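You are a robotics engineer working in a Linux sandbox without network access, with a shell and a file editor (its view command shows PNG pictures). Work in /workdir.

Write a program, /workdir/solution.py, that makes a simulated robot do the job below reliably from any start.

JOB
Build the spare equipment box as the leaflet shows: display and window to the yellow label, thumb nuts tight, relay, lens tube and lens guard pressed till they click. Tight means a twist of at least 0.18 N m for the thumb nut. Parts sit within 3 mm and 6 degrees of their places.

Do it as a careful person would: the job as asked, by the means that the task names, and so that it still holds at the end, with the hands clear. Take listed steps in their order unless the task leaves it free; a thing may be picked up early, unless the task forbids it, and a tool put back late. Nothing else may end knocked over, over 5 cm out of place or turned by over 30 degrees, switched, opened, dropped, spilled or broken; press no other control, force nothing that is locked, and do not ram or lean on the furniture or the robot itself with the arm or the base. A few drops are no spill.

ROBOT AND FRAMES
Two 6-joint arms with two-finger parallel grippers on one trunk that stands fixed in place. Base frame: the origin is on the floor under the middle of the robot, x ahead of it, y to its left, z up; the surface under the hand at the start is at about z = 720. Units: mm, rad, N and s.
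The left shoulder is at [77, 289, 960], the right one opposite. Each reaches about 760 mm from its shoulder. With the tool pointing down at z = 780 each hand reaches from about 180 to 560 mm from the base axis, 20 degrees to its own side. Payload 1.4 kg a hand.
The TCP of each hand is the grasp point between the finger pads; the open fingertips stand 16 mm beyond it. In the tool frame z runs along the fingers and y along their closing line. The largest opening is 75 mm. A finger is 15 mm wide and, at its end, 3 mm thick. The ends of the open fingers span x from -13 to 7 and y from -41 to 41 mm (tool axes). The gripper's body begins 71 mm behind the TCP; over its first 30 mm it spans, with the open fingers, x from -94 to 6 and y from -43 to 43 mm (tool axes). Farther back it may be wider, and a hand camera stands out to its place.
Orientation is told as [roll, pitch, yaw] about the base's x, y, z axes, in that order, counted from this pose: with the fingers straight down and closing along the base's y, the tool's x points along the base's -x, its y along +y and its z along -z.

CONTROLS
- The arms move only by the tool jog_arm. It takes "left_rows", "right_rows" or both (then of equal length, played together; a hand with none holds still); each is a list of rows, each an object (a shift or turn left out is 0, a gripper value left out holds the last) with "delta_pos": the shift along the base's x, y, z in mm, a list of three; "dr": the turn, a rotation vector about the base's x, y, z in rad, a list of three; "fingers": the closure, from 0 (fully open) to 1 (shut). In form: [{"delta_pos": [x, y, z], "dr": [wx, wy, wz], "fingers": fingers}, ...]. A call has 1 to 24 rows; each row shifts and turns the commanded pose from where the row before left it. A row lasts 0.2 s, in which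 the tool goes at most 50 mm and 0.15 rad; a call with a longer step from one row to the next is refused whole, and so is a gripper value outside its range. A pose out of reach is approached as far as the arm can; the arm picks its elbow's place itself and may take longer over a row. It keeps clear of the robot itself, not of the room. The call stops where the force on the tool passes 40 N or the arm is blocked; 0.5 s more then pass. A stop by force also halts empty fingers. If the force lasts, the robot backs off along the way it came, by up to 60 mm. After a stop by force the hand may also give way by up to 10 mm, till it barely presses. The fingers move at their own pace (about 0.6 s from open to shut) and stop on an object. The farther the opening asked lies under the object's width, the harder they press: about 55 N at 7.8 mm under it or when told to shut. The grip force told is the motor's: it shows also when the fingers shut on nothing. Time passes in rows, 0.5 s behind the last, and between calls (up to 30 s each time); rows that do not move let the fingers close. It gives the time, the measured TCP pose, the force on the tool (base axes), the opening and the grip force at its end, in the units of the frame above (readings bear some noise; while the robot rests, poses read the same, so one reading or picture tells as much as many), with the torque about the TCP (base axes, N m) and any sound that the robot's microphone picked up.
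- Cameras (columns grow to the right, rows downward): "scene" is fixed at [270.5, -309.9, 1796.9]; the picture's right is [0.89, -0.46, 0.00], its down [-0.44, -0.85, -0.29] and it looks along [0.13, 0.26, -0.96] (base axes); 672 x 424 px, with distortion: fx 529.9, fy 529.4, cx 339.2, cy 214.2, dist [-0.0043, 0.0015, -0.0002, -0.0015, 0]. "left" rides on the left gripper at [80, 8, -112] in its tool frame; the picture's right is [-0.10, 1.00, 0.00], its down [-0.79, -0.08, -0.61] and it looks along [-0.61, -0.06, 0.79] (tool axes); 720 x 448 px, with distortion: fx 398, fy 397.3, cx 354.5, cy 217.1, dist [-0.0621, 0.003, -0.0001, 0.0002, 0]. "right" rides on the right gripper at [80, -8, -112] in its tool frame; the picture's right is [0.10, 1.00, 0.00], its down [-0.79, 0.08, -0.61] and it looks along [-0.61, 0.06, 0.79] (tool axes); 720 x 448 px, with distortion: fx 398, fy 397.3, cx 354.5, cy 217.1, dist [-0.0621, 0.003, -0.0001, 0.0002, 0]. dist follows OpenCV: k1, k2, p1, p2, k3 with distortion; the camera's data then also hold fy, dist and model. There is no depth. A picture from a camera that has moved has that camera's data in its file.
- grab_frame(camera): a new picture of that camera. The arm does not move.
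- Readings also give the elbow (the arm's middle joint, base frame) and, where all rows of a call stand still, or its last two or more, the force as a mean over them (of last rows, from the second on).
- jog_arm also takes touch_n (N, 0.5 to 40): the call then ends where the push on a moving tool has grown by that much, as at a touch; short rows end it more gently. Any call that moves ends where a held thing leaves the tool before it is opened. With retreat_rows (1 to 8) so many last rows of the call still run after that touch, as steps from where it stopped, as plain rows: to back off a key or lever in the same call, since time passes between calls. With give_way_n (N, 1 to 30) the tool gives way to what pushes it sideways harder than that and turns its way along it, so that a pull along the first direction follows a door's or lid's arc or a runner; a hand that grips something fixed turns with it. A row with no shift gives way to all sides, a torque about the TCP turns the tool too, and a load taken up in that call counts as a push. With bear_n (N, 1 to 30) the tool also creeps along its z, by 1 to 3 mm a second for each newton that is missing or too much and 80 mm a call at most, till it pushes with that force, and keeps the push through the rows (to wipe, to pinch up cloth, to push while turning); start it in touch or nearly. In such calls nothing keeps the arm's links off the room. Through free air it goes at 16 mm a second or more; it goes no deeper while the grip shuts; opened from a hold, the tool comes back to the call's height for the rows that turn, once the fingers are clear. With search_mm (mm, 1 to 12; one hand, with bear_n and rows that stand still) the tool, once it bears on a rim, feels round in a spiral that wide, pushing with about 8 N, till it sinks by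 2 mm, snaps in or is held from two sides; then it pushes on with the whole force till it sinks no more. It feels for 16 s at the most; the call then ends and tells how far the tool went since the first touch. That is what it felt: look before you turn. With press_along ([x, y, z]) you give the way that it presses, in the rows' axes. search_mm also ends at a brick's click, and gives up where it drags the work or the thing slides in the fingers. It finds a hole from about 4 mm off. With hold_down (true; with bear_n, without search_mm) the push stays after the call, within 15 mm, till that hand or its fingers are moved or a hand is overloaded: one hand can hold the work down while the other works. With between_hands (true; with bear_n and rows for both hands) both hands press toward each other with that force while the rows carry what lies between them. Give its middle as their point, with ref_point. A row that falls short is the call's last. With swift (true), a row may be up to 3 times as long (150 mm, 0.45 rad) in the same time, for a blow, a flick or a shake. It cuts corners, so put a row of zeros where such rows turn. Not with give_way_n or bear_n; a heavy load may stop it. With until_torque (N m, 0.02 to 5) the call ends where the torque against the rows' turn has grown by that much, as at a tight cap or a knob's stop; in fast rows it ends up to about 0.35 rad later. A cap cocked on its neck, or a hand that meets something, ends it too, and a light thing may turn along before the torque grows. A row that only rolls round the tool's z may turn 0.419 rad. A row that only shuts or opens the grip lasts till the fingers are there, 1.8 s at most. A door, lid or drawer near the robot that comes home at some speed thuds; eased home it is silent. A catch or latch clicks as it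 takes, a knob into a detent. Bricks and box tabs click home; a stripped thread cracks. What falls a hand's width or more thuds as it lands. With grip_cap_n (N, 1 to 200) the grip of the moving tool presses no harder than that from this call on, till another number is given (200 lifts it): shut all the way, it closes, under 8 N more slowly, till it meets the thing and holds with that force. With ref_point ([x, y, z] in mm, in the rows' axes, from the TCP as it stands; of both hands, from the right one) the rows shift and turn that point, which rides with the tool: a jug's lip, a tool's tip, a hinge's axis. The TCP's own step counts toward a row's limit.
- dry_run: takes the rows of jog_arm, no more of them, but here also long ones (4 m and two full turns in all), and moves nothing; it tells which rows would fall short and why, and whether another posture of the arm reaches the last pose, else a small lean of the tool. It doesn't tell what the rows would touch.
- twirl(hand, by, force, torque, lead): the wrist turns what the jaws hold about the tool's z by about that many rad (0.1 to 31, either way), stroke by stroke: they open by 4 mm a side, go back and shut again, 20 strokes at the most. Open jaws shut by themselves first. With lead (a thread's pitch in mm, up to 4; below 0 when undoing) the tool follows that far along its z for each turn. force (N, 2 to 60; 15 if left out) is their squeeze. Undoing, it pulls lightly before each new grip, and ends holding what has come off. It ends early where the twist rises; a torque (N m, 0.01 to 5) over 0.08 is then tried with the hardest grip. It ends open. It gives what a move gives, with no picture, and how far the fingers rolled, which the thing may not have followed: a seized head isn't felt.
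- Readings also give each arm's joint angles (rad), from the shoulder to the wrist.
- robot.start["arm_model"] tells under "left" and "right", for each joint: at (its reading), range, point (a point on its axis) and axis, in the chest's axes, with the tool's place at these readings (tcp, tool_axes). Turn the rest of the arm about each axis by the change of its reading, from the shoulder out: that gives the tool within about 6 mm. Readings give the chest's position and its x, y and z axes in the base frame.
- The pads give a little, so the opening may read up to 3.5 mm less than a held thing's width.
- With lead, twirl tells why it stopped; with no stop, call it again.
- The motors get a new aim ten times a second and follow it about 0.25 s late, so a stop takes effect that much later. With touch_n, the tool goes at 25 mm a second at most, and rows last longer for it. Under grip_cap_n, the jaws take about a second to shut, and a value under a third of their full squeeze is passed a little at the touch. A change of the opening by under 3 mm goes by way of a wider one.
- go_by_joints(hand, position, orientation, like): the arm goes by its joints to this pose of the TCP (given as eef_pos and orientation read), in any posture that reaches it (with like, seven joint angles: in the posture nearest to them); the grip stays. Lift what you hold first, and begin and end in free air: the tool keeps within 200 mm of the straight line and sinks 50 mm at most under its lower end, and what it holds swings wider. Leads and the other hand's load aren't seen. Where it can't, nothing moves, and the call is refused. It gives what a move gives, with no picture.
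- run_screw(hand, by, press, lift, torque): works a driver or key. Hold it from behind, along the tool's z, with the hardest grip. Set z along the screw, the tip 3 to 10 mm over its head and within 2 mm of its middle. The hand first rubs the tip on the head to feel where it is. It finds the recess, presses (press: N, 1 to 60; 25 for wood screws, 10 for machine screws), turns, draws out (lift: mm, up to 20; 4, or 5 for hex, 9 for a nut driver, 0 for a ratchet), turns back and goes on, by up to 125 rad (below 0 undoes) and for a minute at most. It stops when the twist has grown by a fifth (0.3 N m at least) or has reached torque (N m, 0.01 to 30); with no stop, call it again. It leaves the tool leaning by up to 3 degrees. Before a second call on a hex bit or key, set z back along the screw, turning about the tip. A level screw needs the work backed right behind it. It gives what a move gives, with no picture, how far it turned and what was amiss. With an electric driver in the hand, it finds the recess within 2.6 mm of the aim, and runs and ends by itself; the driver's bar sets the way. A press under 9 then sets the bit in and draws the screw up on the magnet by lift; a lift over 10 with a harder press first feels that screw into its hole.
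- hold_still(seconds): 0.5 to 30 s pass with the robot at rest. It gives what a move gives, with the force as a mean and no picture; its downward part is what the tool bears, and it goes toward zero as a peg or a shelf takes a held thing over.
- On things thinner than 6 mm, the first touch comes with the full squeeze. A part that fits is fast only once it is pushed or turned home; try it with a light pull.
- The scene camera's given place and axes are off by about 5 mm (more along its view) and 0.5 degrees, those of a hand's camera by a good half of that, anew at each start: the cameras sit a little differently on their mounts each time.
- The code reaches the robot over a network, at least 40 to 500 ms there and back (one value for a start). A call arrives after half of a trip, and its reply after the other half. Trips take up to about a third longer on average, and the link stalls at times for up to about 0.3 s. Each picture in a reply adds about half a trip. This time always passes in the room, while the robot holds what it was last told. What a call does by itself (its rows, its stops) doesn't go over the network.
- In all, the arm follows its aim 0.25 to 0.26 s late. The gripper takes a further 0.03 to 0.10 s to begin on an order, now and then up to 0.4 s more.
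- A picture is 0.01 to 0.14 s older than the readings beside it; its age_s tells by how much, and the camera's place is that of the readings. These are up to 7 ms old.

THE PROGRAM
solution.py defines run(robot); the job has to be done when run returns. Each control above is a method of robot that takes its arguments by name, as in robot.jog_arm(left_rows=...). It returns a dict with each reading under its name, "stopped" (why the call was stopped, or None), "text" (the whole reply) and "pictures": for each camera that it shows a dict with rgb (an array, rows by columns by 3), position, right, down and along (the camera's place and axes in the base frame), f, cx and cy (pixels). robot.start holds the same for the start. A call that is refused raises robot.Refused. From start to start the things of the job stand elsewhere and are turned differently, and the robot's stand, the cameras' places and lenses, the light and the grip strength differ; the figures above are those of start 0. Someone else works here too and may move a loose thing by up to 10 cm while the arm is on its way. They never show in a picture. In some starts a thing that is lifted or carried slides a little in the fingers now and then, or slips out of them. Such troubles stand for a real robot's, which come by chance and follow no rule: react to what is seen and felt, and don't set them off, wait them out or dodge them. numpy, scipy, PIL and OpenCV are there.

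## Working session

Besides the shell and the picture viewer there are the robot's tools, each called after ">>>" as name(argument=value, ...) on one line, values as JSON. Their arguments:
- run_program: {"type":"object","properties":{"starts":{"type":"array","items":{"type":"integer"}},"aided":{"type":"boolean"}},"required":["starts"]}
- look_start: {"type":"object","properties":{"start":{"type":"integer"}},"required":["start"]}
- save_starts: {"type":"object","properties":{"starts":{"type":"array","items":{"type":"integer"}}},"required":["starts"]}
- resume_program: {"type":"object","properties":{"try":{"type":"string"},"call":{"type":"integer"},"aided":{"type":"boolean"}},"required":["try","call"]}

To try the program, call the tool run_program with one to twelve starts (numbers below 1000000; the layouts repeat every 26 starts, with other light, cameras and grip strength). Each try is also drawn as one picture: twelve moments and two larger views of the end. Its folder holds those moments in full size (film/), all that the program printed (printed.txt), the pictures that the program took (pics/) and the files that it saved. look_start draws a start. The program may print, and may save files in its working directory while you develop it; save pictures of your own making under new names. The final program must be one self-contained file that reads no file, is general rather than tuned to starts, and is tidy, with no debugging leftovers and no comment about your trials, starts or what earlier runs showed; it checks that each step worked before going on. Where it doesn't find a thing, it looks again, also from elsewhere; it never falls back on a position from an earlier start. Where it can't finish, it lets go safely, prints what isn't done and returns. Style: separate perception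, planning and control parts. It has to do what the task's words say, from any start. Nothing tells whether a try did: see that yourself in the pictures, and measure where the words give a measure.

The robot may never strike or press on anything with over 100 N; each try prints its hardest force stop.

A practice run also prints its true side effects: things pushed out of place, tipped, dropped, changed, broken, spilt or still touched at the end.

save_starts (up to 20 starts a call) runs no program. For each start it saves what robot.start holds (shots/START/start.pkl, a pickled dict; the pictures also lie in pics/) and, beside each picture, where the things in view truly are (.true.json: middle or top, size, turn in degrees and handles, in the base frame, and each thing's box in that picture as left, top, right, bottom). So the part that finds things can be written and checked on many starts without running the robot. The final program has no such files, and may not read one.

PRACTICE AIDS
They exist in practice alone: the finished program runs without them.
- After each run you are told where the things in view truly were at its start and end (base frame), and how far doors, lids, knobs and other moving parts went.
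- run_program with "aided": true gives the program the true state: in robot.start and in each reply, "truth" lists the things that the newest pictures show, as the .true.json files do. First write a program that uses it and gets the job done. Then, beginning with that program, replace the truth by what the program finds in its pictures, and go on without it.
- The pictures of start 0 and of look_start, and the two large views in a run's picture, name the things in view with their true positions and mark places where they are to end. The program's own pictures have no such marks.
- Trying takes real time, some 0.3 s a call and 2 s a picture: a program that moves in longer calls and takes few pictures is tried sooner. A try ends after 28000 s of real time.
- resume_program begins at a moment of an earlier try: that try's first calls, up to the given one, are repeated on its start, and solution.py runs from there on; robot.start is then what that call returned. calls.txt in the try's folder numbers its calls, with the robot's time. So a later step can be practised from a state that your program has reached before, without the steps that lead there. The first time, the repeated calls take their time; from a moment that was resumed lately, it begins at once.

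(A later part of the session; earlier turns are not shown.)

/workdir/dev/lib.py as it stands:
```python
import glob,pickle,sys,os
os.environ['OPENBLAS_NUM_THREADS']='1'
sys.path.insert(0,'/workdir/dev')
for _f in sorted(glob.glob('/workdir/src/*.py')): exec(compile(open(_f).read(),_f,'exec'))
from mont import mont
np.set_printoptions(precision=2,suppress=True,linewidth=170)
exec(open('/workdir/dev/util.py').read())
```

```bash
cd /workdir; cat src/k_room.py src/m_drag.py src/c_parts.py
```

```text
# ======================================================================================
# Planning: free space
# ======================================================================================

FIXED = "fixed"
ROBOT_BODY = [Box((-100, -425, 0), (170, 425, 155)), Cylinder(70, 0, 300, 60, 300), Cylinder(70, 0, 300, 60, -300)]
# Clearances: level, upright.
FINGER_MARGIN, BODY_MARGIN, TRAVEL_MARGIN = (2, 1.4), (7, 5), (16, 14)


def disc(radius):
    return cv2.getStructuringElement(cv2.MORPH_ELLIPSE, (2 * int(radius) + 1,) * 2)


def floor_cells(points):
    """Rows and columns on the floor's grid."""
    cells = np.clip(np.round(FLOOR.cells(points)).astype(int), 0, np.array(FLOOR.size) - 1)
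    return cells[..., 1], cells[..., 0]


def paint_hull(image, corners, value, grow=0):
    outline = cv2.convexHull(np.round(FLOOR.cells(corners) * 16).astype(np.int32))
    cv2.fillConvexPoly(image, outline, value, shift=4)
    if grow:
        cv2.polylines(image, [outline], True, value, 2 * grow, shift=4)


class Clutter:
    """What is not part of the job: how high it stands over the table, and where the table is bare.

    The rim of low clutter is mostly its blind side, so the fingers may go there if they have to."""

    def __init__(self, heights, bare):
        self.plain, self.bare = heights.astype(np.uint16), bare.copy()
        for solid in ROBOT_BODY:
            paint_hull(self.plain, solid.corners(), solid.corners()[:, 2].max())
        self.heights = {level: cv2.dilate(self.plain, disc(level)) for level, _ in (FINGER_MARGIN, BODY_MARGIN, TRAVEL_MARGIN)}
        self.with_rim = self.heights[FINGER_MARGIN[0]]
        self.heights[FINGER_MARGIN[0]] = np.where(self.with_rim > 50, self.with_rim, cv2.erode(self.plain, disc(7)))

    def grazed(self, points):
        """How many points lie in the clutter, its rim included."""
        return int((points[:, 2] - FINGER_MARGIN[1] < TABLE_Z + self.with_rim[floor_cells(points)]).sum())

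    def without(self, corners):
        """The clutter less the small patches that a part with these corners turns out to have been."""
        _, patches, sizes, _ = cv2.connectedComponentsWithStats((self.plain > 0).astype(np.uint8))
        under = np.zeros_like(self.bare)
        paint_hull(under, corners, 1)
        gone = np.isin(patches, [n for n in np.unique(patches[under > 0]) if sizes[n, cv2.CC_STAT_AREA] < 4 * under.sum() + 600])
        return Clutter(self.plain * ~gone, self.bare | gone)

    def rim(self):
        """Points along the outline of all that stands on the table."""
        outlines = cv2.findContours((self.with_rim > 0).astype(np.uint8), cv2.RETR_LIST, cv2.CHAIN_APPROX_NONE)[0]
        places = FLOOR.place(*np.vstack([np.zeros((1, 2))] + [outline[::8, 0] for outline in outlines]).T)
        return np.column_stack([places, np.full(len(places), TABLE_Z)])


class Room:
    """Height maps of the table with parts on it. What clears them also clears them from straight above."""

    def __init__(self, clutter, poses):
        self.clutter, self.poses = clutter, poses
        hulls = [(pose(hull), thing) for thing, pose in poses.items() for hull in thing.shape.hulls]
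        hulls.sort(key=lambda entry: entry[0][:, 2].max())
        self.owners = [FIXED] + [thing for _, thing in hulls]
        self.tops = np.array([TABLE_Z] + [corners[:, 2].max() for corners, _ in hulls])
        self.maps = {level: np.zeros(FLOOR.size[::-1], np.uint8) for level in clutter.heights}
        for (level, image), (number, (corners, _)) in itertools.product(self.maps.items(), enumerate(hulls, 1)):
            paint_hull(image, corners, number, level)

    def blockers(self, points, margin):
        """The parts that come within the margin of these points; FIXED stands for all else."""
        level, gap = margin
        cells, low = floor_cells(points), points[:, 2] - gap
        numbers = self.maps[level][cells]
        found = {self.owners[n] for n in np.unique(numbers[low < self.tops[numbers]])}
        return found | ({FIXED} if (low < TABLE_Z + self.clutter.heights[level][cells]).any() else set())

    def hand_blockers(self, side, tool, opening):
        return self.blockers(tool(finger_points(opening)), FINGER_MARGIN) | self.blockers(tool(body_points(side)), BODY_MARGIN)

    def tidied(self):
        """The room without the small loose parts."""
        return Room(self.clutter, {thing: pose for thing, pose in self.poses.items() if thing.where == "built" or thing.shape.radius > 60})

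    def clearance(self, reserved=()):
        """For each cell, the distance to the nearest part, clutter, table edge or reserved hull."""
        free = (self.clutter.bare & (self.maps[FINGER_MARGIN[0]] == 0)).astype(np.uint8)
        for corners in reserved:
            paint_hull(free, corners, 0)
        return cv2.distanceTransform(free, cv2.DIST_L2, 5)


@functools.cache
def one_finger():
    points = []
    for z in np.concatenate([np.arange(FINGER_TIP, -20, -3), np.arange(-20, -66, -5)]):
        far, thick = (np.interp(-z, -FINGER[:, 0], FINGER[:, n]) for n in (1, 2))
        step = 3.5 if z > -20 else 6
        points += [(x, y, z) for x in np.linspace(far, FINGER_FRONT, int((FINGER_FRONT - far) / step) + 2)
                   for y in np.linspace(0, thick, int(thick / step) + 2)]
    return np.array(points)


def finger_points(opening):
    finger = one_finger() + (0, opening / 2, 0)
    return np.vstack([finger, finger * (1, -1, 1)])


@functools.cache
def body_points(side):
    """Points on the gripper's body, the wrist, the camera's stalk and the camera."""
    x, y, _ = MOUNTS[side].p
    cube = MOUNTS[side](Box((-10, -10, -20), (10, 10, 0)).skin(10))
    boxes = Box((-94, -45, -101), (6, 45, -68)), Box((-84, -40, -205), (-4, 40, -101)), Box((0, y - 8, -140), (x, y + 8, -120))
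    return np.vstack([cube, *(box.skin(12) for box in boxes)])


def hand_touches(side, tool, opening, shape, pose):
    """Whether the open hand comes too near to this one shape."""
    local = pose.inv() @ tool
    return (shape.distance(local(finger_points(opening))).min() < 1.2
            or shape.distance(local(body_points(side))).min() < 6)


# ======================================================================================
# Planning: paths
# ======================================================================================

def joints_for(belief, side, tool):
    """The joint readings at which the hand truly has this pose, or None if it can't."""
    found = belief.joints_at(side, tool)
    return found[1] if found and all(map(within_limits, found)) else None


def between(a, b, share):
    return Pose(a.p + share * (b.p - a.p), rot_of(share * vector_of(b.R @ a.R.T)) @ a.R)


def lifted(belief, side, tool, level):
    """The pose raised to at least this level, and drawn in or out until the arm reaches it with no less ease."""
    bearing, _ = polar_of(side, tool.p)
    found = belief.joints_at(side, tool)
    elbow = min(EASY_ELBOW, found[1][2] - 0.03) if found else EASY_ELBOW
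    for back in sorted(range(-100, 200, 10), key=abs):
        raised = tool.raised(max(level - tool.p[2], 0)).shifted(rot_z(bearing) @ (-back, 0, 0))
        joints = joints_for(belief, side, raised)
        if joints is not None and joints[2] > elbow:
            return raised
    return None


def viewpoints(belief, point, distance=330.0, rolls=(0.0, 0.9, -0.9), tilt=0.0):
    """Sides and tool poses from which a point shows well above the fingers, those nearest to the tilt first."""
    found = []
    for side, roll in itertools.product(SIDES, rolls):
        for lean in sorted(np.arange(-0.15, 0.8, 0.075), key=lambda lean: abs(lean - tilt)):
            axes = tool_axes(polar_of(side, point)[0] + roll, lean)
            tool = Pose(point - axes @ (MOUNTS[side].p + distance * rot_y(-0.45)[:, 2]), axes)
            joints = joints_for(belief, side, tool)
            if joints is not None and joints[2] > EASY_ELBOW and 200 < tool.p[0] < 640 and tool.p[2] > TABLE_Z + 125:
                found.append((abs(lean - tilt) + 0.1 * abs(roll), side, tool))
                break
    return [entry[1:] for entry in sorted(found, key=lambda entry: entry[0])]


def side_views(belief, pose):
    """Viewpoints from which a part's front or back shows, those that face it most squarely first."""
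    views = viewpoints(belief, pose.p + 15 * UP, 300.0, (0.0, 0.7, -0.7, 1.4, -1.4), 0.3)
    return sorted(views, key=lambda view: -abs(unit(pose.inv()(view[1](MOUNTS[view[0]].p)))[1]))


def plan_route(belief, room, side, start, goal, opening, load=()):
    """The lowest clear way across: the poses over start and goal between which the joints turn evenly.

    load holds the corners of what is carried, in the tool's frame."""
    cloud = np.vstack([finger_points(opening)[::3], body_points(side)[::2], np.reshape(load, (-1, 3))])
    for level in np.arange(max(start.p[2], goal.p[2]) - 60, 1080, 15):
        ends = [lifted(belief, side, tool, level) for tool in (start, goal)]
        if None in ends:
            break
        a, b = (belief.joints_at(side, tool)[0] for tool in ends)
        across = (belief.frame(side) @ forward(side, q) for q in np.linspace(a, b, int(np.abs(b - a).max() / 0.03) + 2))
        slanted = [between(tool, end, share) for tool, end in zip((start, goal), ends)
                   for share in (0.25, 0.5, 0.75) if norm(tool.p[:2] - end.p[:2]) > 1]
        if not (any(room.blockers(tool(cloud), TRAVEL_MARGIN) for tool in across)
                or any(room.blockers(tool(cloud), FINGER_MARGIN) for tool in slanted)):
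            return ends
    return None


# ======================================================================================
# Planning: drawing the bracket within reach
# ======================================================================================

NEAREST_STUD = 230.0
FRICTION_RADIUS = 72.0
DRAG_GRID = Grid((260, -420), (580, 420), 16).points.reshape(-1, 2)


@dataclass
class Drag:
    """A straight pull at one stud: the bracket's poses and the grips on the way, and the parts in the way."""
    poses: list
    grips: list
    blockers: set
    cost: float

    def swept(self):
        corners = [pose(SHAPES["bracket"].hulls[0] * (1.2, 1.35, 1)) for pose in self.poses]
        return [np.vstack(pair) for pair in zip(corners, corners[1:])]


def dragged(pose, stud, target, steps):
    """The bracket's poses while a stud is pulled straight to target; its middle trails behind."""
    arm = pose.R @ (*stud, 0)
    start = (pose.p + arm)[:2]
    way, shares = target - start, np.linspace(0, 1, steps)
    course, length = np.arctan2(way[1], way[0]), norm(arm)
    lag = wrap(np.arctan2(arm[1], arm[0]) - course)
    lags = 2 * np.arctan(np.tan(lag / 2) * np.exp(-shares * norm(way) * length / (FRICTION_RADIUS ** 2 + length ** 2)))
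    middles = start + np.outer(shares, way) - length * np.column_stack([np.cos(course + lags), np.sin(course + lags)])
    return [upright(x, y, pose.p[2], pose.yaw + a - lag) for (x, y), a in zip(middles, lags)] if abs(lag) < 1.7 else []


def site_cost(pose, parts, spare=0.0):
    """For each part, about how many extra moves it takes with the bracket here, and the cost of seats out of reach.

    parts holds each part's place and radius. The studs leave the fingers only two headings at the relay's seat."""
    points = pose([(x, y, 0) for x, y in [*STUDS, GAUGE_SEAT, (0, HOOD_HANDLE_Y), RELAY_SEAT]])[:, :2]
    bases = np.array([ARM_BASE[side][:2] for side in SIDES])
    beyond = np.linalg.norm(points[:, None] - bases, axis=-1) - UPRIGHT_REACH + spare
    able = beyond[4:].max(0) <= max(beyond[4:].max(0).min(), 0)
    distance = np.linalg.norm(parts[:, None, :2] - bases[able], axis=-1).min(1)
    moves = np.where(distance < 490, 0, np.where(distance < 620, 1, np.where(parts[:, 2] > 60, 5, 1.5)))
    roll = min(abs(wrap(pose.yaw + heading - polar_of(side, points[-1])[0]))
               for side in itertools.compress(SIDES, able) for heading in (0, -np.pi / 2))
    short = max(beyond.min(1).max(), NEAREST_STUD + spare - points[:, 0].min(), 50 * (roll - 1.7) + spare)
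    return moves, (50 + short if short > 0 else 0) + 2 * (not able.all())


def sweep_blockers(poses, points, owners):
    """The owners of the points that the bracket comes nearer to than it is, and nearer than is safe."""
    base, hit = SHAPES["bracket"].solids[0], np.zeros(len(points), bool)
    gaps = [base.distance(pose.inv()(points) * (1, 1, 0) + 10 * UP) for pose in poses]
    for pose, gap in zip(poses, gaps):
        hit |= gap < np.minimum(4 + 0.2 * norm(pose.p - poses[0].p), 18).clip(max=gaps[0] - 1)
    return set(owners[hit])


def drag_grips(belief, room, bracket, hold, poses):
    """The best grips, all with one tilt, that keep a stud in hand along these poses."""
    def grip(side, tilt, pose, turn, rise=90.0):
        heading = polar_of(side, pose((*hold.at, 0)))[0] + turn
        return make_grip(belief, room, bracket, pose, side, hold, heading, tilt, PICK_GAPS[:1], rise)

    def best_turn(side, tilt, pose):
        grips = {turn: grip(side, tilt, pose, turn) for turn in HEADINGS[2:-2]}
        return min((turn for turn in grips if grips[turn]), key=lambda turn: grips[turn].cost, default=None)

    for tilt, side in itertools.product(TILTS[:8], sorted(SIDES, key=lambda side: polar_of(side, poses[0].p)[1])):
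        first = best_turn(side, tilt, poses[0])
        last = None if first is None else best_turn(side, tilt, poses[-1])
        if last is not None:
            grips = [grip(side, tilt, pose, turn, 0.0) for pose, turn in zip(poses, np.linspace(first, last, len(poses)))]
            if all(grips) and grips[0].cost < 3 * tilt + 1.5 + 10 * len(grips[0].blockers):
                return grips
    return None


def plan_drag(belief, room, bracket):
    """The pull that saves the most work, or None if the bracket is best left where it is."""
    loose = [thing for thing in belief.standing() if thing.where == "table" and thing is not bracket]
    parts = np.array([(*belief.pose(thing).p[:2], thing.shape.radius) for thing in loose]).reshape(-1, 3)
    outlines = [belief.pose(thing)(thing.shape.edges(1e4 * UP, 8.0)[0]) for thing in loose] + [room.clutter.rim()]
    owners = np.repeat(np.array(loose + [FIXED], object), [len(outline) for outline in outlines])
    points, pose = np.vstack(outlines), belief.pose(bracket)
    pulls = []
    for hold, target in itertools.product(HOLDS["bracket"], DRAG_GRID - (40, 0)):
        ends = dragged(pose, hold.at, target, 2)
        if ends and (room.clutter.bare[floor_cells(ends[1](0.85 * bracket.shape.hulls[0]))]).all():
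            moves, cost = site_cost(ends[1], parts, spare=10.0)
            pulls.append((cost + 1.5 + norm(ends[1].p - pose.p) / 200, moves, hold, target))
    pulls.sort(key=lambda pull: pull[0] + pull[1].sum())
    moves, cost = site_cost(pose, parts)
    drags = [Drag([], [], set(), cost + moves.sum())]
    for cost, moves, hold, target in pulls:
        if cost + moves.sum() > drags[-1].cost:
            break
        poses = dragged(pose, hold.at, target, int(norm(target - pose((*hold.at, 0))[:2]) / 20) + 2)
        blockers = sweep_blockers(poses, points, owners)
        cost += sum(max(n, 1.2 if thing.shape.radius < 60 else 4) if thing in blockers else n for thing, n in zip(loose, moves))
        grips = FIXED not in blockers and cost < drags[-1].cost - 0.3 and drag_grips(belief, room, bracket, hold, poses)
        if grips:
            drags.append(Drag(poses, grips, blockers.union(*(grip.blockers for grip in grips)), cost))
    return drags[-1] if drags[-1].poses else None


# ======================================================================================
# Geometry: the gripper and the parts
# ======================================================================================

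MOUNTS = {side: Pose((80, -8 * SIGN[side], -112), rot_z(-0.1 * SIGN[side]) @ rot_y(-0.658) @ rot_z(np.pi / 2)) for side in SIDES}
FULL_OPENING = 75.0
FINGER_TIP = 16.0
# Sections of a finger along the tool's z: z, its far side in x, its thickness.
FINGER = np.array([[16, -6, 2.2], [8, -13, 3.2], [0, -20, 4.3], [-12, -32, 6.7], [-30, -50, 14.7],
                   [-50, -85, 24], [-66, -94, 24]], float)
FINGER_FRONT = 7.0
PINCH = np.array([0.5, 0.0, 9.0])


def finger_pieces(opening):
    """The corners of the convex pieces that make up both fingers, in the tool's frame."""
    for side, (a, b) in itertools.product((-1, 1), zip(FINGER, FINGER[1:])):
        yield np.array([(x, side * (opening / 2 + y), z) for z, far, thick in (a, b)
                        for x in (FINGER_FRONT, far) for y in (0, thick)])


STUDS = [(58.0 * i, 40.0 * j) for j in (1, -1) for i in (-1, 1)]
GAUGE_SEAT, RELAY_SEAT, CELL_SEAT, DRIER_SEAT = (0.0, -26.0), (-31.0, 29.3), (3.0, 29.3), (33.0, 29.3)
HOOD_HANDLE_Y = 21.4

SHAPES = {
    "damper": Shape([Cylinder(9.9, 0, 14.7)], [Ring(3.4, 14.7), Ring(3.4, 0)]),
    "sleeve": Shape([Cylinder(6.9, 0, 45.6)], [Ring(3.4, 45.6), Ring(3.4, 0)]),
    "nut": Shape([Cylinder(12.4, 4.5, 13.9), Cylinder(6, 0, 4.5, rims="")], [Ring(3.2, 13.9), Ring(6, 0), Ring(3.2, 0)]),
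    "cell": Shape([Cylinder(6.8, 0, 31.1), Cylinder(2.3, 31.1, 32.7, rims="top")]),
    "drier": Shape([Cylinder(8.8, 0, 32.8)]),
    "relay": Shape([centred_box(23.1, 17.3, 0, 30.1)]),
    "tube": Shape([Cylinder(7.8, 0, 23.8)], [Ring(5.0, 23.8), Ring(5.0, 0)]),
    "guard": Shape([Cylinder(12.9, 0, 13.2)], [Ring(4.8, 13.2), Ring(8.3, 0)]),
    "gauge": Shape([centred_box(69.3, 38.7, 0, 35.4), Cylinder(4.7, 35.4, 41.5)]),
    "plate": Shape([centred_box(139.8, 103.8, 0, 4.4, rims="top bottom"),
                    centred_box(77, 46.7, 4.4, 13.4, *GAUGE_SEAT), centred_box(30.7, 24.6, 4.4, 13.1, *RELAY_SEAT),
                    Cylinder(9.8, 4.4, 14.6, *CELL_SEAT), Cylinder(11.7, 4.4, 14.6, *DRIER_SEAT)],
                   [Ring(3.5, 4.4, x, y) for x, y in STUDS]
                   + [Ring(7.2, 14.6, *CELL_SEAT), Ring(9.2, 14.6, *DRIER_SEAT)],
                   [centred_box(70.4, 40, 4.4, 30, *GAUGE_SEAT)]),
    "bracket": Shape([centred_box(199.6, 104.7, 1.5, 19.3, rims="top")]
                     + [Cylinder(2.6, 19.3, 101.6, x, y) for x, y in STUDS]),
    "hood": Shape([centred_box(147.2, 112.3, 0, 49.6, rims="top"), centred_box(43.6, 14.6, 49.6, 66.9, 0, HOOD_HANDLE_Y)],
                  [Ring(3.9, 49.6, x, y) for x, y in STUDS] + [Ring(9.2, 49.6, *GAUGE_SEAT)]),
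}


# The ways in which a part can lie when it is not upright: its top towards x or y, or downwards.
TOP_X, TOP_Y, TOP_DOWN = rot_y(np.pi / 2), rot_x(-np.pi / 2), rot_x(np.pi)
LIES = {"damper": [TOP_X], "sleeve": [TOP_X], "cell": [TOP_X], "drier": [TOP_X], "tube": [TOP_X],
        "nut": [TOP_X, TOP_DOWN], "guard": [TOP_X, TOP_DOWN], "relay": [TOP_X, TOP_Y, TOP_DOWN],
        "gauge": [TOP_X, TOP_Y, TOP_Y.T], "plate": [], "hood": [], "bracket": []}
LIKE_ENDS = ("damper", "sleeve", "drier", "tube")


def toppled(pose):
    return pose.lean > 0.7


def resting(kind, turn, place):
    """The pose of a part that is turned so and rests with its middle over this place."""
    shape = SHAPES[kind]
    return Pose(place - np.array([*(turn @ shape.middle)[:2], (shape.corners @ turn[2]).min()]), turn)


def footing(kind, pose):
    """The place under a part's middle, at the height of its lowest point."""
    return np.array([*pose(SHAPES[kind].middle)[:2], pose(SHAPES[kind].corners)[:, 2].min()])


def head_up(kind, pose):
    """A part with two like ends that stands on its head counts as upright."""
    return pose @ Pose(SHAPES[kind].height * UP, TOP_DOWN) if kind in LIKE_ENDS and pose.lean > 2.4 else pose
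```

```bash
cd /workdir; cat dev/f.py dev/harness.py dev/make.py dev/cheat.py; cat dev/mm.sh
```

```text
trace_all()
def with_ck(name,tag):
    f=getattr(Builder,name)
    def g(self,*a):
        r=f(self,*a)
        if D.save: self.refusal,keep=None,self.refusal; self.stage=name; checkpoint(self,tag(*a)); self.refusal=keep
        return r
    setattr(Builder,name,g)
with_ck('survey',lambda:'survey'); with_ck('draw_bracket',lambda:'drawn'); with_ck('fit',lambda s:s.kind)
def run(robot):
    robot=Spy(robot)
    try:
        if RESUME:
            W=restore(robot); W.refusal=robot.Refused; Builder.survey=lambda s:None
            if W.stage=='fit': Builder.draw_bracket=lambda s:None; W.todo.pop(0)
        else: W=Builder(robot)
        D.worker=W; work(W)
    except Exception: note(traceback.format_exc()); print('CRASH',traceback.format_exc()[-300:])
    print(f'calls {D.calls} pics {D.npic} cpu {time.process_time():.0f} troubles',list(dict.fromkeys(D.troubles))[:12])
# ---------------------------------------------------------------- dev harness
import pickle, io, base64, time, traceback, sys, zlib, os
np.set_printoptions(precision=1,suppress=True,linewidth=200)
NAMES={'stud bracket':'bracket','damper':'damper','spacer sleeve':'sleeve','carrier plate':'plate','spare gauge':'gauge','backup cell':'cell','drier cartridge':'drier','hood':'hood','thumb nut':'nut','relay':'relay','lens tube':'tube','lens guard':'guard'}
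class D: troubles=[]; save=True; calls=0; t=0; truth=[]; out=None; npic=0; t0=time.time(); depth=0; worker=None; last=None; pics=[]
def note(*a):
    if D.out is None: D.out=open('log.txt','w')
    print(f'[{D.calls} {D.t:.0f}s]'+' '*D.depth,*a,file=D.out,flush=True)
def short(x):
    if isinstance(x,np.floating): x=float(x)
    if isinstance(x,Pose): return f'P({x.p.round(1)} y{np.degrees(x.yaw):.0f}'+(f' LEAN{np.degrees(x.lean):.0f})' if 0.1<x.lean<2.2 else ')')
    if isinstance(x,Thing): return f'{x.kind}#{x.slot.start//3-16}'
    if isinstance(x,Hand): return x.side
    if isinstance(x,Grip): return f'G({x.side} w{x.hold.width} t{np.degrees(x.tilt):.0f} h{np.degrees(x.heading):.0f} o{x.opening:.0f} c{x.cost:.1f} at{x.tool.p.round()} {[short(b) for b in x.blockers] or ""})'
    if isinstance(x,Move): return f'M({short(x.thing)} {short(x.pick)} -> {short(x.pose)} h{np.degrees(x.place.heading):.0f})'
    if isinstance(x,Drag): return f'Drag({short(x.poses[0])}->{short(x.poses[-1])} {short(x.grips[0])} {[short(b) for b in x.blockers]} c{x.cost:.1f})'
    if isinstance(x,Fit): return f'Fit({short(x.pose)} {x.score:.2f} {x.count})'
    if isinstance(x,Seat): return f'Seat({x.kind} {x.at})'
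    if isinstance(x,np.ndarray) and x.ndim==1: return str(x.round(1))
    if isinstance(x,float): return f'{x:.2f}'
    if isinstance(x,(list,tuple,set)): return '['+' '.join(short(v) for v in list(x)[:6])+']' if not (len(x) and isinstance(list(x)[0],np.ndarray) and list(x)[0].ndim>1) else '[..]'
    if isinstance(x,dict): return '{'+' '.join(f'{short(k)}:{short(v)}' for k,v in x.items())+'}' if 'text' not in x else 'reply'
    if isinstance(x,Picture): return 'pic'
    return str(x)[:90]
class Spy:
    def __init__(s,robot): s.robot=robot; s.start=robot.start; s.Refused=robot.Refused
    def __getattr__(s,name):
        def call(**k):
            o=getattr(s.robot,name)(**k); D.calls+=1; D.t=o.get('t',D.t)
            if o.get('truth'): D.truth=o['truth']
            if name=='grab_frame': D.npic+=1; return o
            D.last=o
            side=k.get('hand') or ('left' if 'left_rows' in k else 'right'); rows=k.get(side+'_rows',[])
            extra=[l for l in o['text'].split('\n') if not l.startswith(('left_','right_','chest','t:','truth')) and 'joints allow' not in l]
            note('  ~',name[:5],side[0],len(rows),np.sum([r['delta_pos'] for r in rows],0) if rows else '',{a:(np.round(b,2) if not isinstance(b,str) else b) for a,b in k.items() if 'rows' not in a and a!='hand'} or '',
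                 'at',o[side+'_eef_pos'],'F',o[side+'_ft_force'],'M',o[side+'_moment'],'op',o[side+'_opening'],o['stopped'] or '',' | '.join(extra)[:500])
            return o
        return call
def trace(cls,*names,result=False):
    for name in names:
        def wrap_(f,name=name):
            def g(self,*a,**k):
                note(name,*[short(x) for x in a],*[f'{n}={short(x)}' for n,x in k.items()]); D.depth+=1
                try:
                    r=f(self,*a,**k)
                    if result: note('->',short(r))
                    return r
                except Exception as e:
                    if not getattr(e,'told',0): e.told=1; note('TROUBLE',e); D.troubles.append(f'{D.calls}:{e}')
                    raise
                finally: D.depth-=1
            return g
        if hasattr(cls,name): setattr(cls,name,wrap_(getattr(cls,name)))
def overlay(P,placed,col=(0,0,255),im=None):
    if im is None:
        im=cv2.convertScaleAbs(P.rgb[...,::-1].copy(),alpha=1.3)
        im[cv2.morphologyEx(P.free,cv2.MORPH_GRADIENT,np.ones((2,2),np.uint8))>0]=(255,128,0)
    if placed:
        for u in expected_edges(P,placed,spacing=5).pixels: cv2.circle(im,(int(u[0]*16),int(u[1]*16)),9,col,-1,cv2.LINE_AA,4)
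    return im
def true_of(thing,B):
    p=B.pose(thing).p; c=[t for t in D.truth if NAMES.get(t['name'])==thing.kind]
    return min(c,key=lambda t:norm(np.array(t['centre'][:2])-p[:2])) if c else None
def patch_look(W):
    f=W.look
    def look(self,hand,*a,**k):
        P,sc=r=f(self,hand,*a,**k); B=self.belief
        placed=B.placed([t for t in B.standing() if in_view(P,t.shape,B.pose(t))])
        if hand.thing: placed.append((hand.thing.shape,P.pose@hand.seen_load))
        if D.save: os.makedirs('ov',exist_ok=True); cv2.imwrite(f'ov/{D.calls:04d}.jpg',overlay(P,placed),[1,85])
        if D.save:
          with open('looks.pkl','ab') as o: o.write(dumps(dict(call=D.calls,side=hand.side,rgb=cv2.imencode('.png',P.rgb)[1],lens=(P.focal,P.centre,P.dist),read=P.read,pose=P.pose,tool=P.tool,joints=P.joints,opening=P.opening,mean=B.mean.copy(),mount=B.mount(hand.side),
              things=[(t.kind,t.where,B.pose(t)) for t in B.things],held=hand.thing and (hand.thing.kind,hand.seen_load),truth=D.truth,table=P.table)))
        near=sorted(sc,key=lambda t:norm(B.pose(t).p-hand.tool.p))[:4]
        def err(t):
            tr=true_of(t,B); return '' if tr is None else str((B.pose(t).p[:2]-tr['centre'][:2]).round(1))
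        note('  look',' '.join(f'{short(t)}:{sc[t][0]:.2f}/{sc[t][1]}{err(t)}' for t in near),'| low:',' '.join(f'{short(t)}:{v[0]:.2f}/{v[1]}' for t,v in sc.items() if v[0]<0.35 and v[1]>15 and t not in near),'tool',hand.tool.p)
        if hand.thing:
            hp=hand.tool@hand.load; c=[t for t in D.truth if NAMES.get(t['name'])==hand.thing.kind]; tr=min(c,key=lambda t:norm(np.array(t['centre'][:2])-hp.p[:2])) if c else None
            if tr: note('  held',short(hp),'true',tr['centre'][:2],tr['foot_top_z'],'yaw',tr['yaw'],'tilt',tr['tilt'],[(t['centre'][:2],t['yaw']) for t in D.truth if t['name']=='stud bracket'])
        return r
    W.look=look
class Pk(pickle.Pickler):
    def persistent_id(s,o):
        if isinstance(o,Spy): return 'robot'
        if isinstance(o,type) and globals().get(o.__name__) is o and o.__module__==Pose.__module__: return o.__name__
        if isinstance(o,Shape): return 'shape:'+[k for k,v in SHAPES.items() if v is o][0]
def dumps(x):
    b=io.BytesIO(); Pk(b).dump(x); return b.getvalue()
def load_from(f,robot=None):
    u=pickle.Unpickler(f); u.persistent_load=lambda n: robot if n=='robot' else SHAPES[n[6:]] if n.startswith('shape:') else globals()[n]; return u.load()
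def checkpoint(W,tag):
    os.makedirs('ck',exist_ok=True); open(f'ck/{D.calls:04d}_{tag}.z','wb').write(zlib.compress(dumps((W,D.calls)))); note('CHECKPOINT',tag,f'real {time.time()-D.t0:.0f}s cpu {time.process_time():.0f}s pics {D.npic}')
def restore(robot):
    W,D.calls=load_from(io.BytesIO(zlib.decompress(base64.b64decode(RESUME))),robot); return W
import sys,glob,base64
# make.py [experiment.py] [checkpoint]
code=''.join(open(f).read() for f in sorted(glob.glob('/workdir/src/*.py')))
if len(sys.argv)>1:
    code+='\nRESUME='+(repr(base64.b64encode(open(sys.argv[2],'rb').read()).decode()) if len(sys.argv)>2 else 'None')+'\n'
    code+=open('/workdir/dev/harness.py').read()+open('/workdir/dev/cheat.py').read()+open(sys.argv[1]).read()
open('/workdir/solution.py','w').write(code.rstrip()+'\n'); compile(code,'solution.py','exec')
def trace_all():
    trace(Watcher,'survey','park','seek','search_table','adopt','face'); trace(Mover,'pick','put_down','clear_away','pull','set_aside','draw_bracket')
    trace(Builder,'fit','enter','push_home','screw','retake'); trace(Builder,'bring','sink','tighten',result=True); patch_look(Watcher)
def quick_survey(W):
    "mock only: takes the hands' errors and the places from the mock"
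    M=W.hands['left'].robot.robot; B=W.belief
    for h in W.hands.values(): h.glide(h.swing(h.command,polar_tool(h.side,*PARK),FAST),0); h.parked=True
    B.mean[:48]=M.B.mean[:48]; B.doubt(dict.fromkeys(SIDES,0.1),1.0)
    M.order=[]
    for k,p,_ in M.things: t=[t for t in B.of_kind(k) if t.where=='lost'][0]; B.put(t,p,shift=1,turn=1); M.order.append(t)
    W.clutter=Clutter(*M.maps); W.table_colours=dict.fromkeys(SIDES,np.array([98,128,108.]))
def go_blind():
    "mock only: no pictures, the belief is set from the mock"
    def sync(W,all=False):
        M=W.hands['left'].robot.robot; B=W.belief
        for t,(k,p,_) in zip(M.order,M.things):
            if t.where=='held':
                for h in W.hands.values():
                    if h.thing is t: h.seen_load=(h.tool@B.mount(h.side)).inv()@p
            elif t.where!='lost' or all: B.put(t,p,'table' if t.where=='lost' else t.where)
    class P: pass
    def look(W,hand,ignored=()):
        sync(W); p=P(); p.pose=hand.tool@W.belief.mount(hand.side); D.npic+=1; return p,{}
    def seek(W,thing,radius=0): sync(W,True)
    Watcher.look=look; Watcher.seek=seek
#!/bin/bash
# mm.sh exp opts -- starts : two mock processes
exp=$1; shift; opts=(); while [ "$1" != "--" ]; do opts+=("$1"); shift; done; shift
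cd /workdir; printf '%s\n' "$@" | xargs -P2 -I{} python dev/m.py $exp "${opts[@]}" {} 2>&1 | stdbuf -oL cut -c1-330
```

```bash
cd /workdir; (timeout 560 python dev/m.py dev/f.py -s -p 54 > /tmp/o1 2>&1; tail -5 /tmp/o1)
```

```text
54 built 20 t 1650 cpu 308 []  calls 944 pics 292 cpu 309 troubles []
```

```bash
cd /workdir; cp -r src /tmp/src_bak3; python dev/make.py dev/f.py; free -m; df -h /workdir | tail -1
```

```text
               total        used        free      shared  buff/cache   available
Mem:            3987         381        3227          13         603        3605
Swap:              0           0           0
/dev/vda        252G  3.6G   78G   5% /
```

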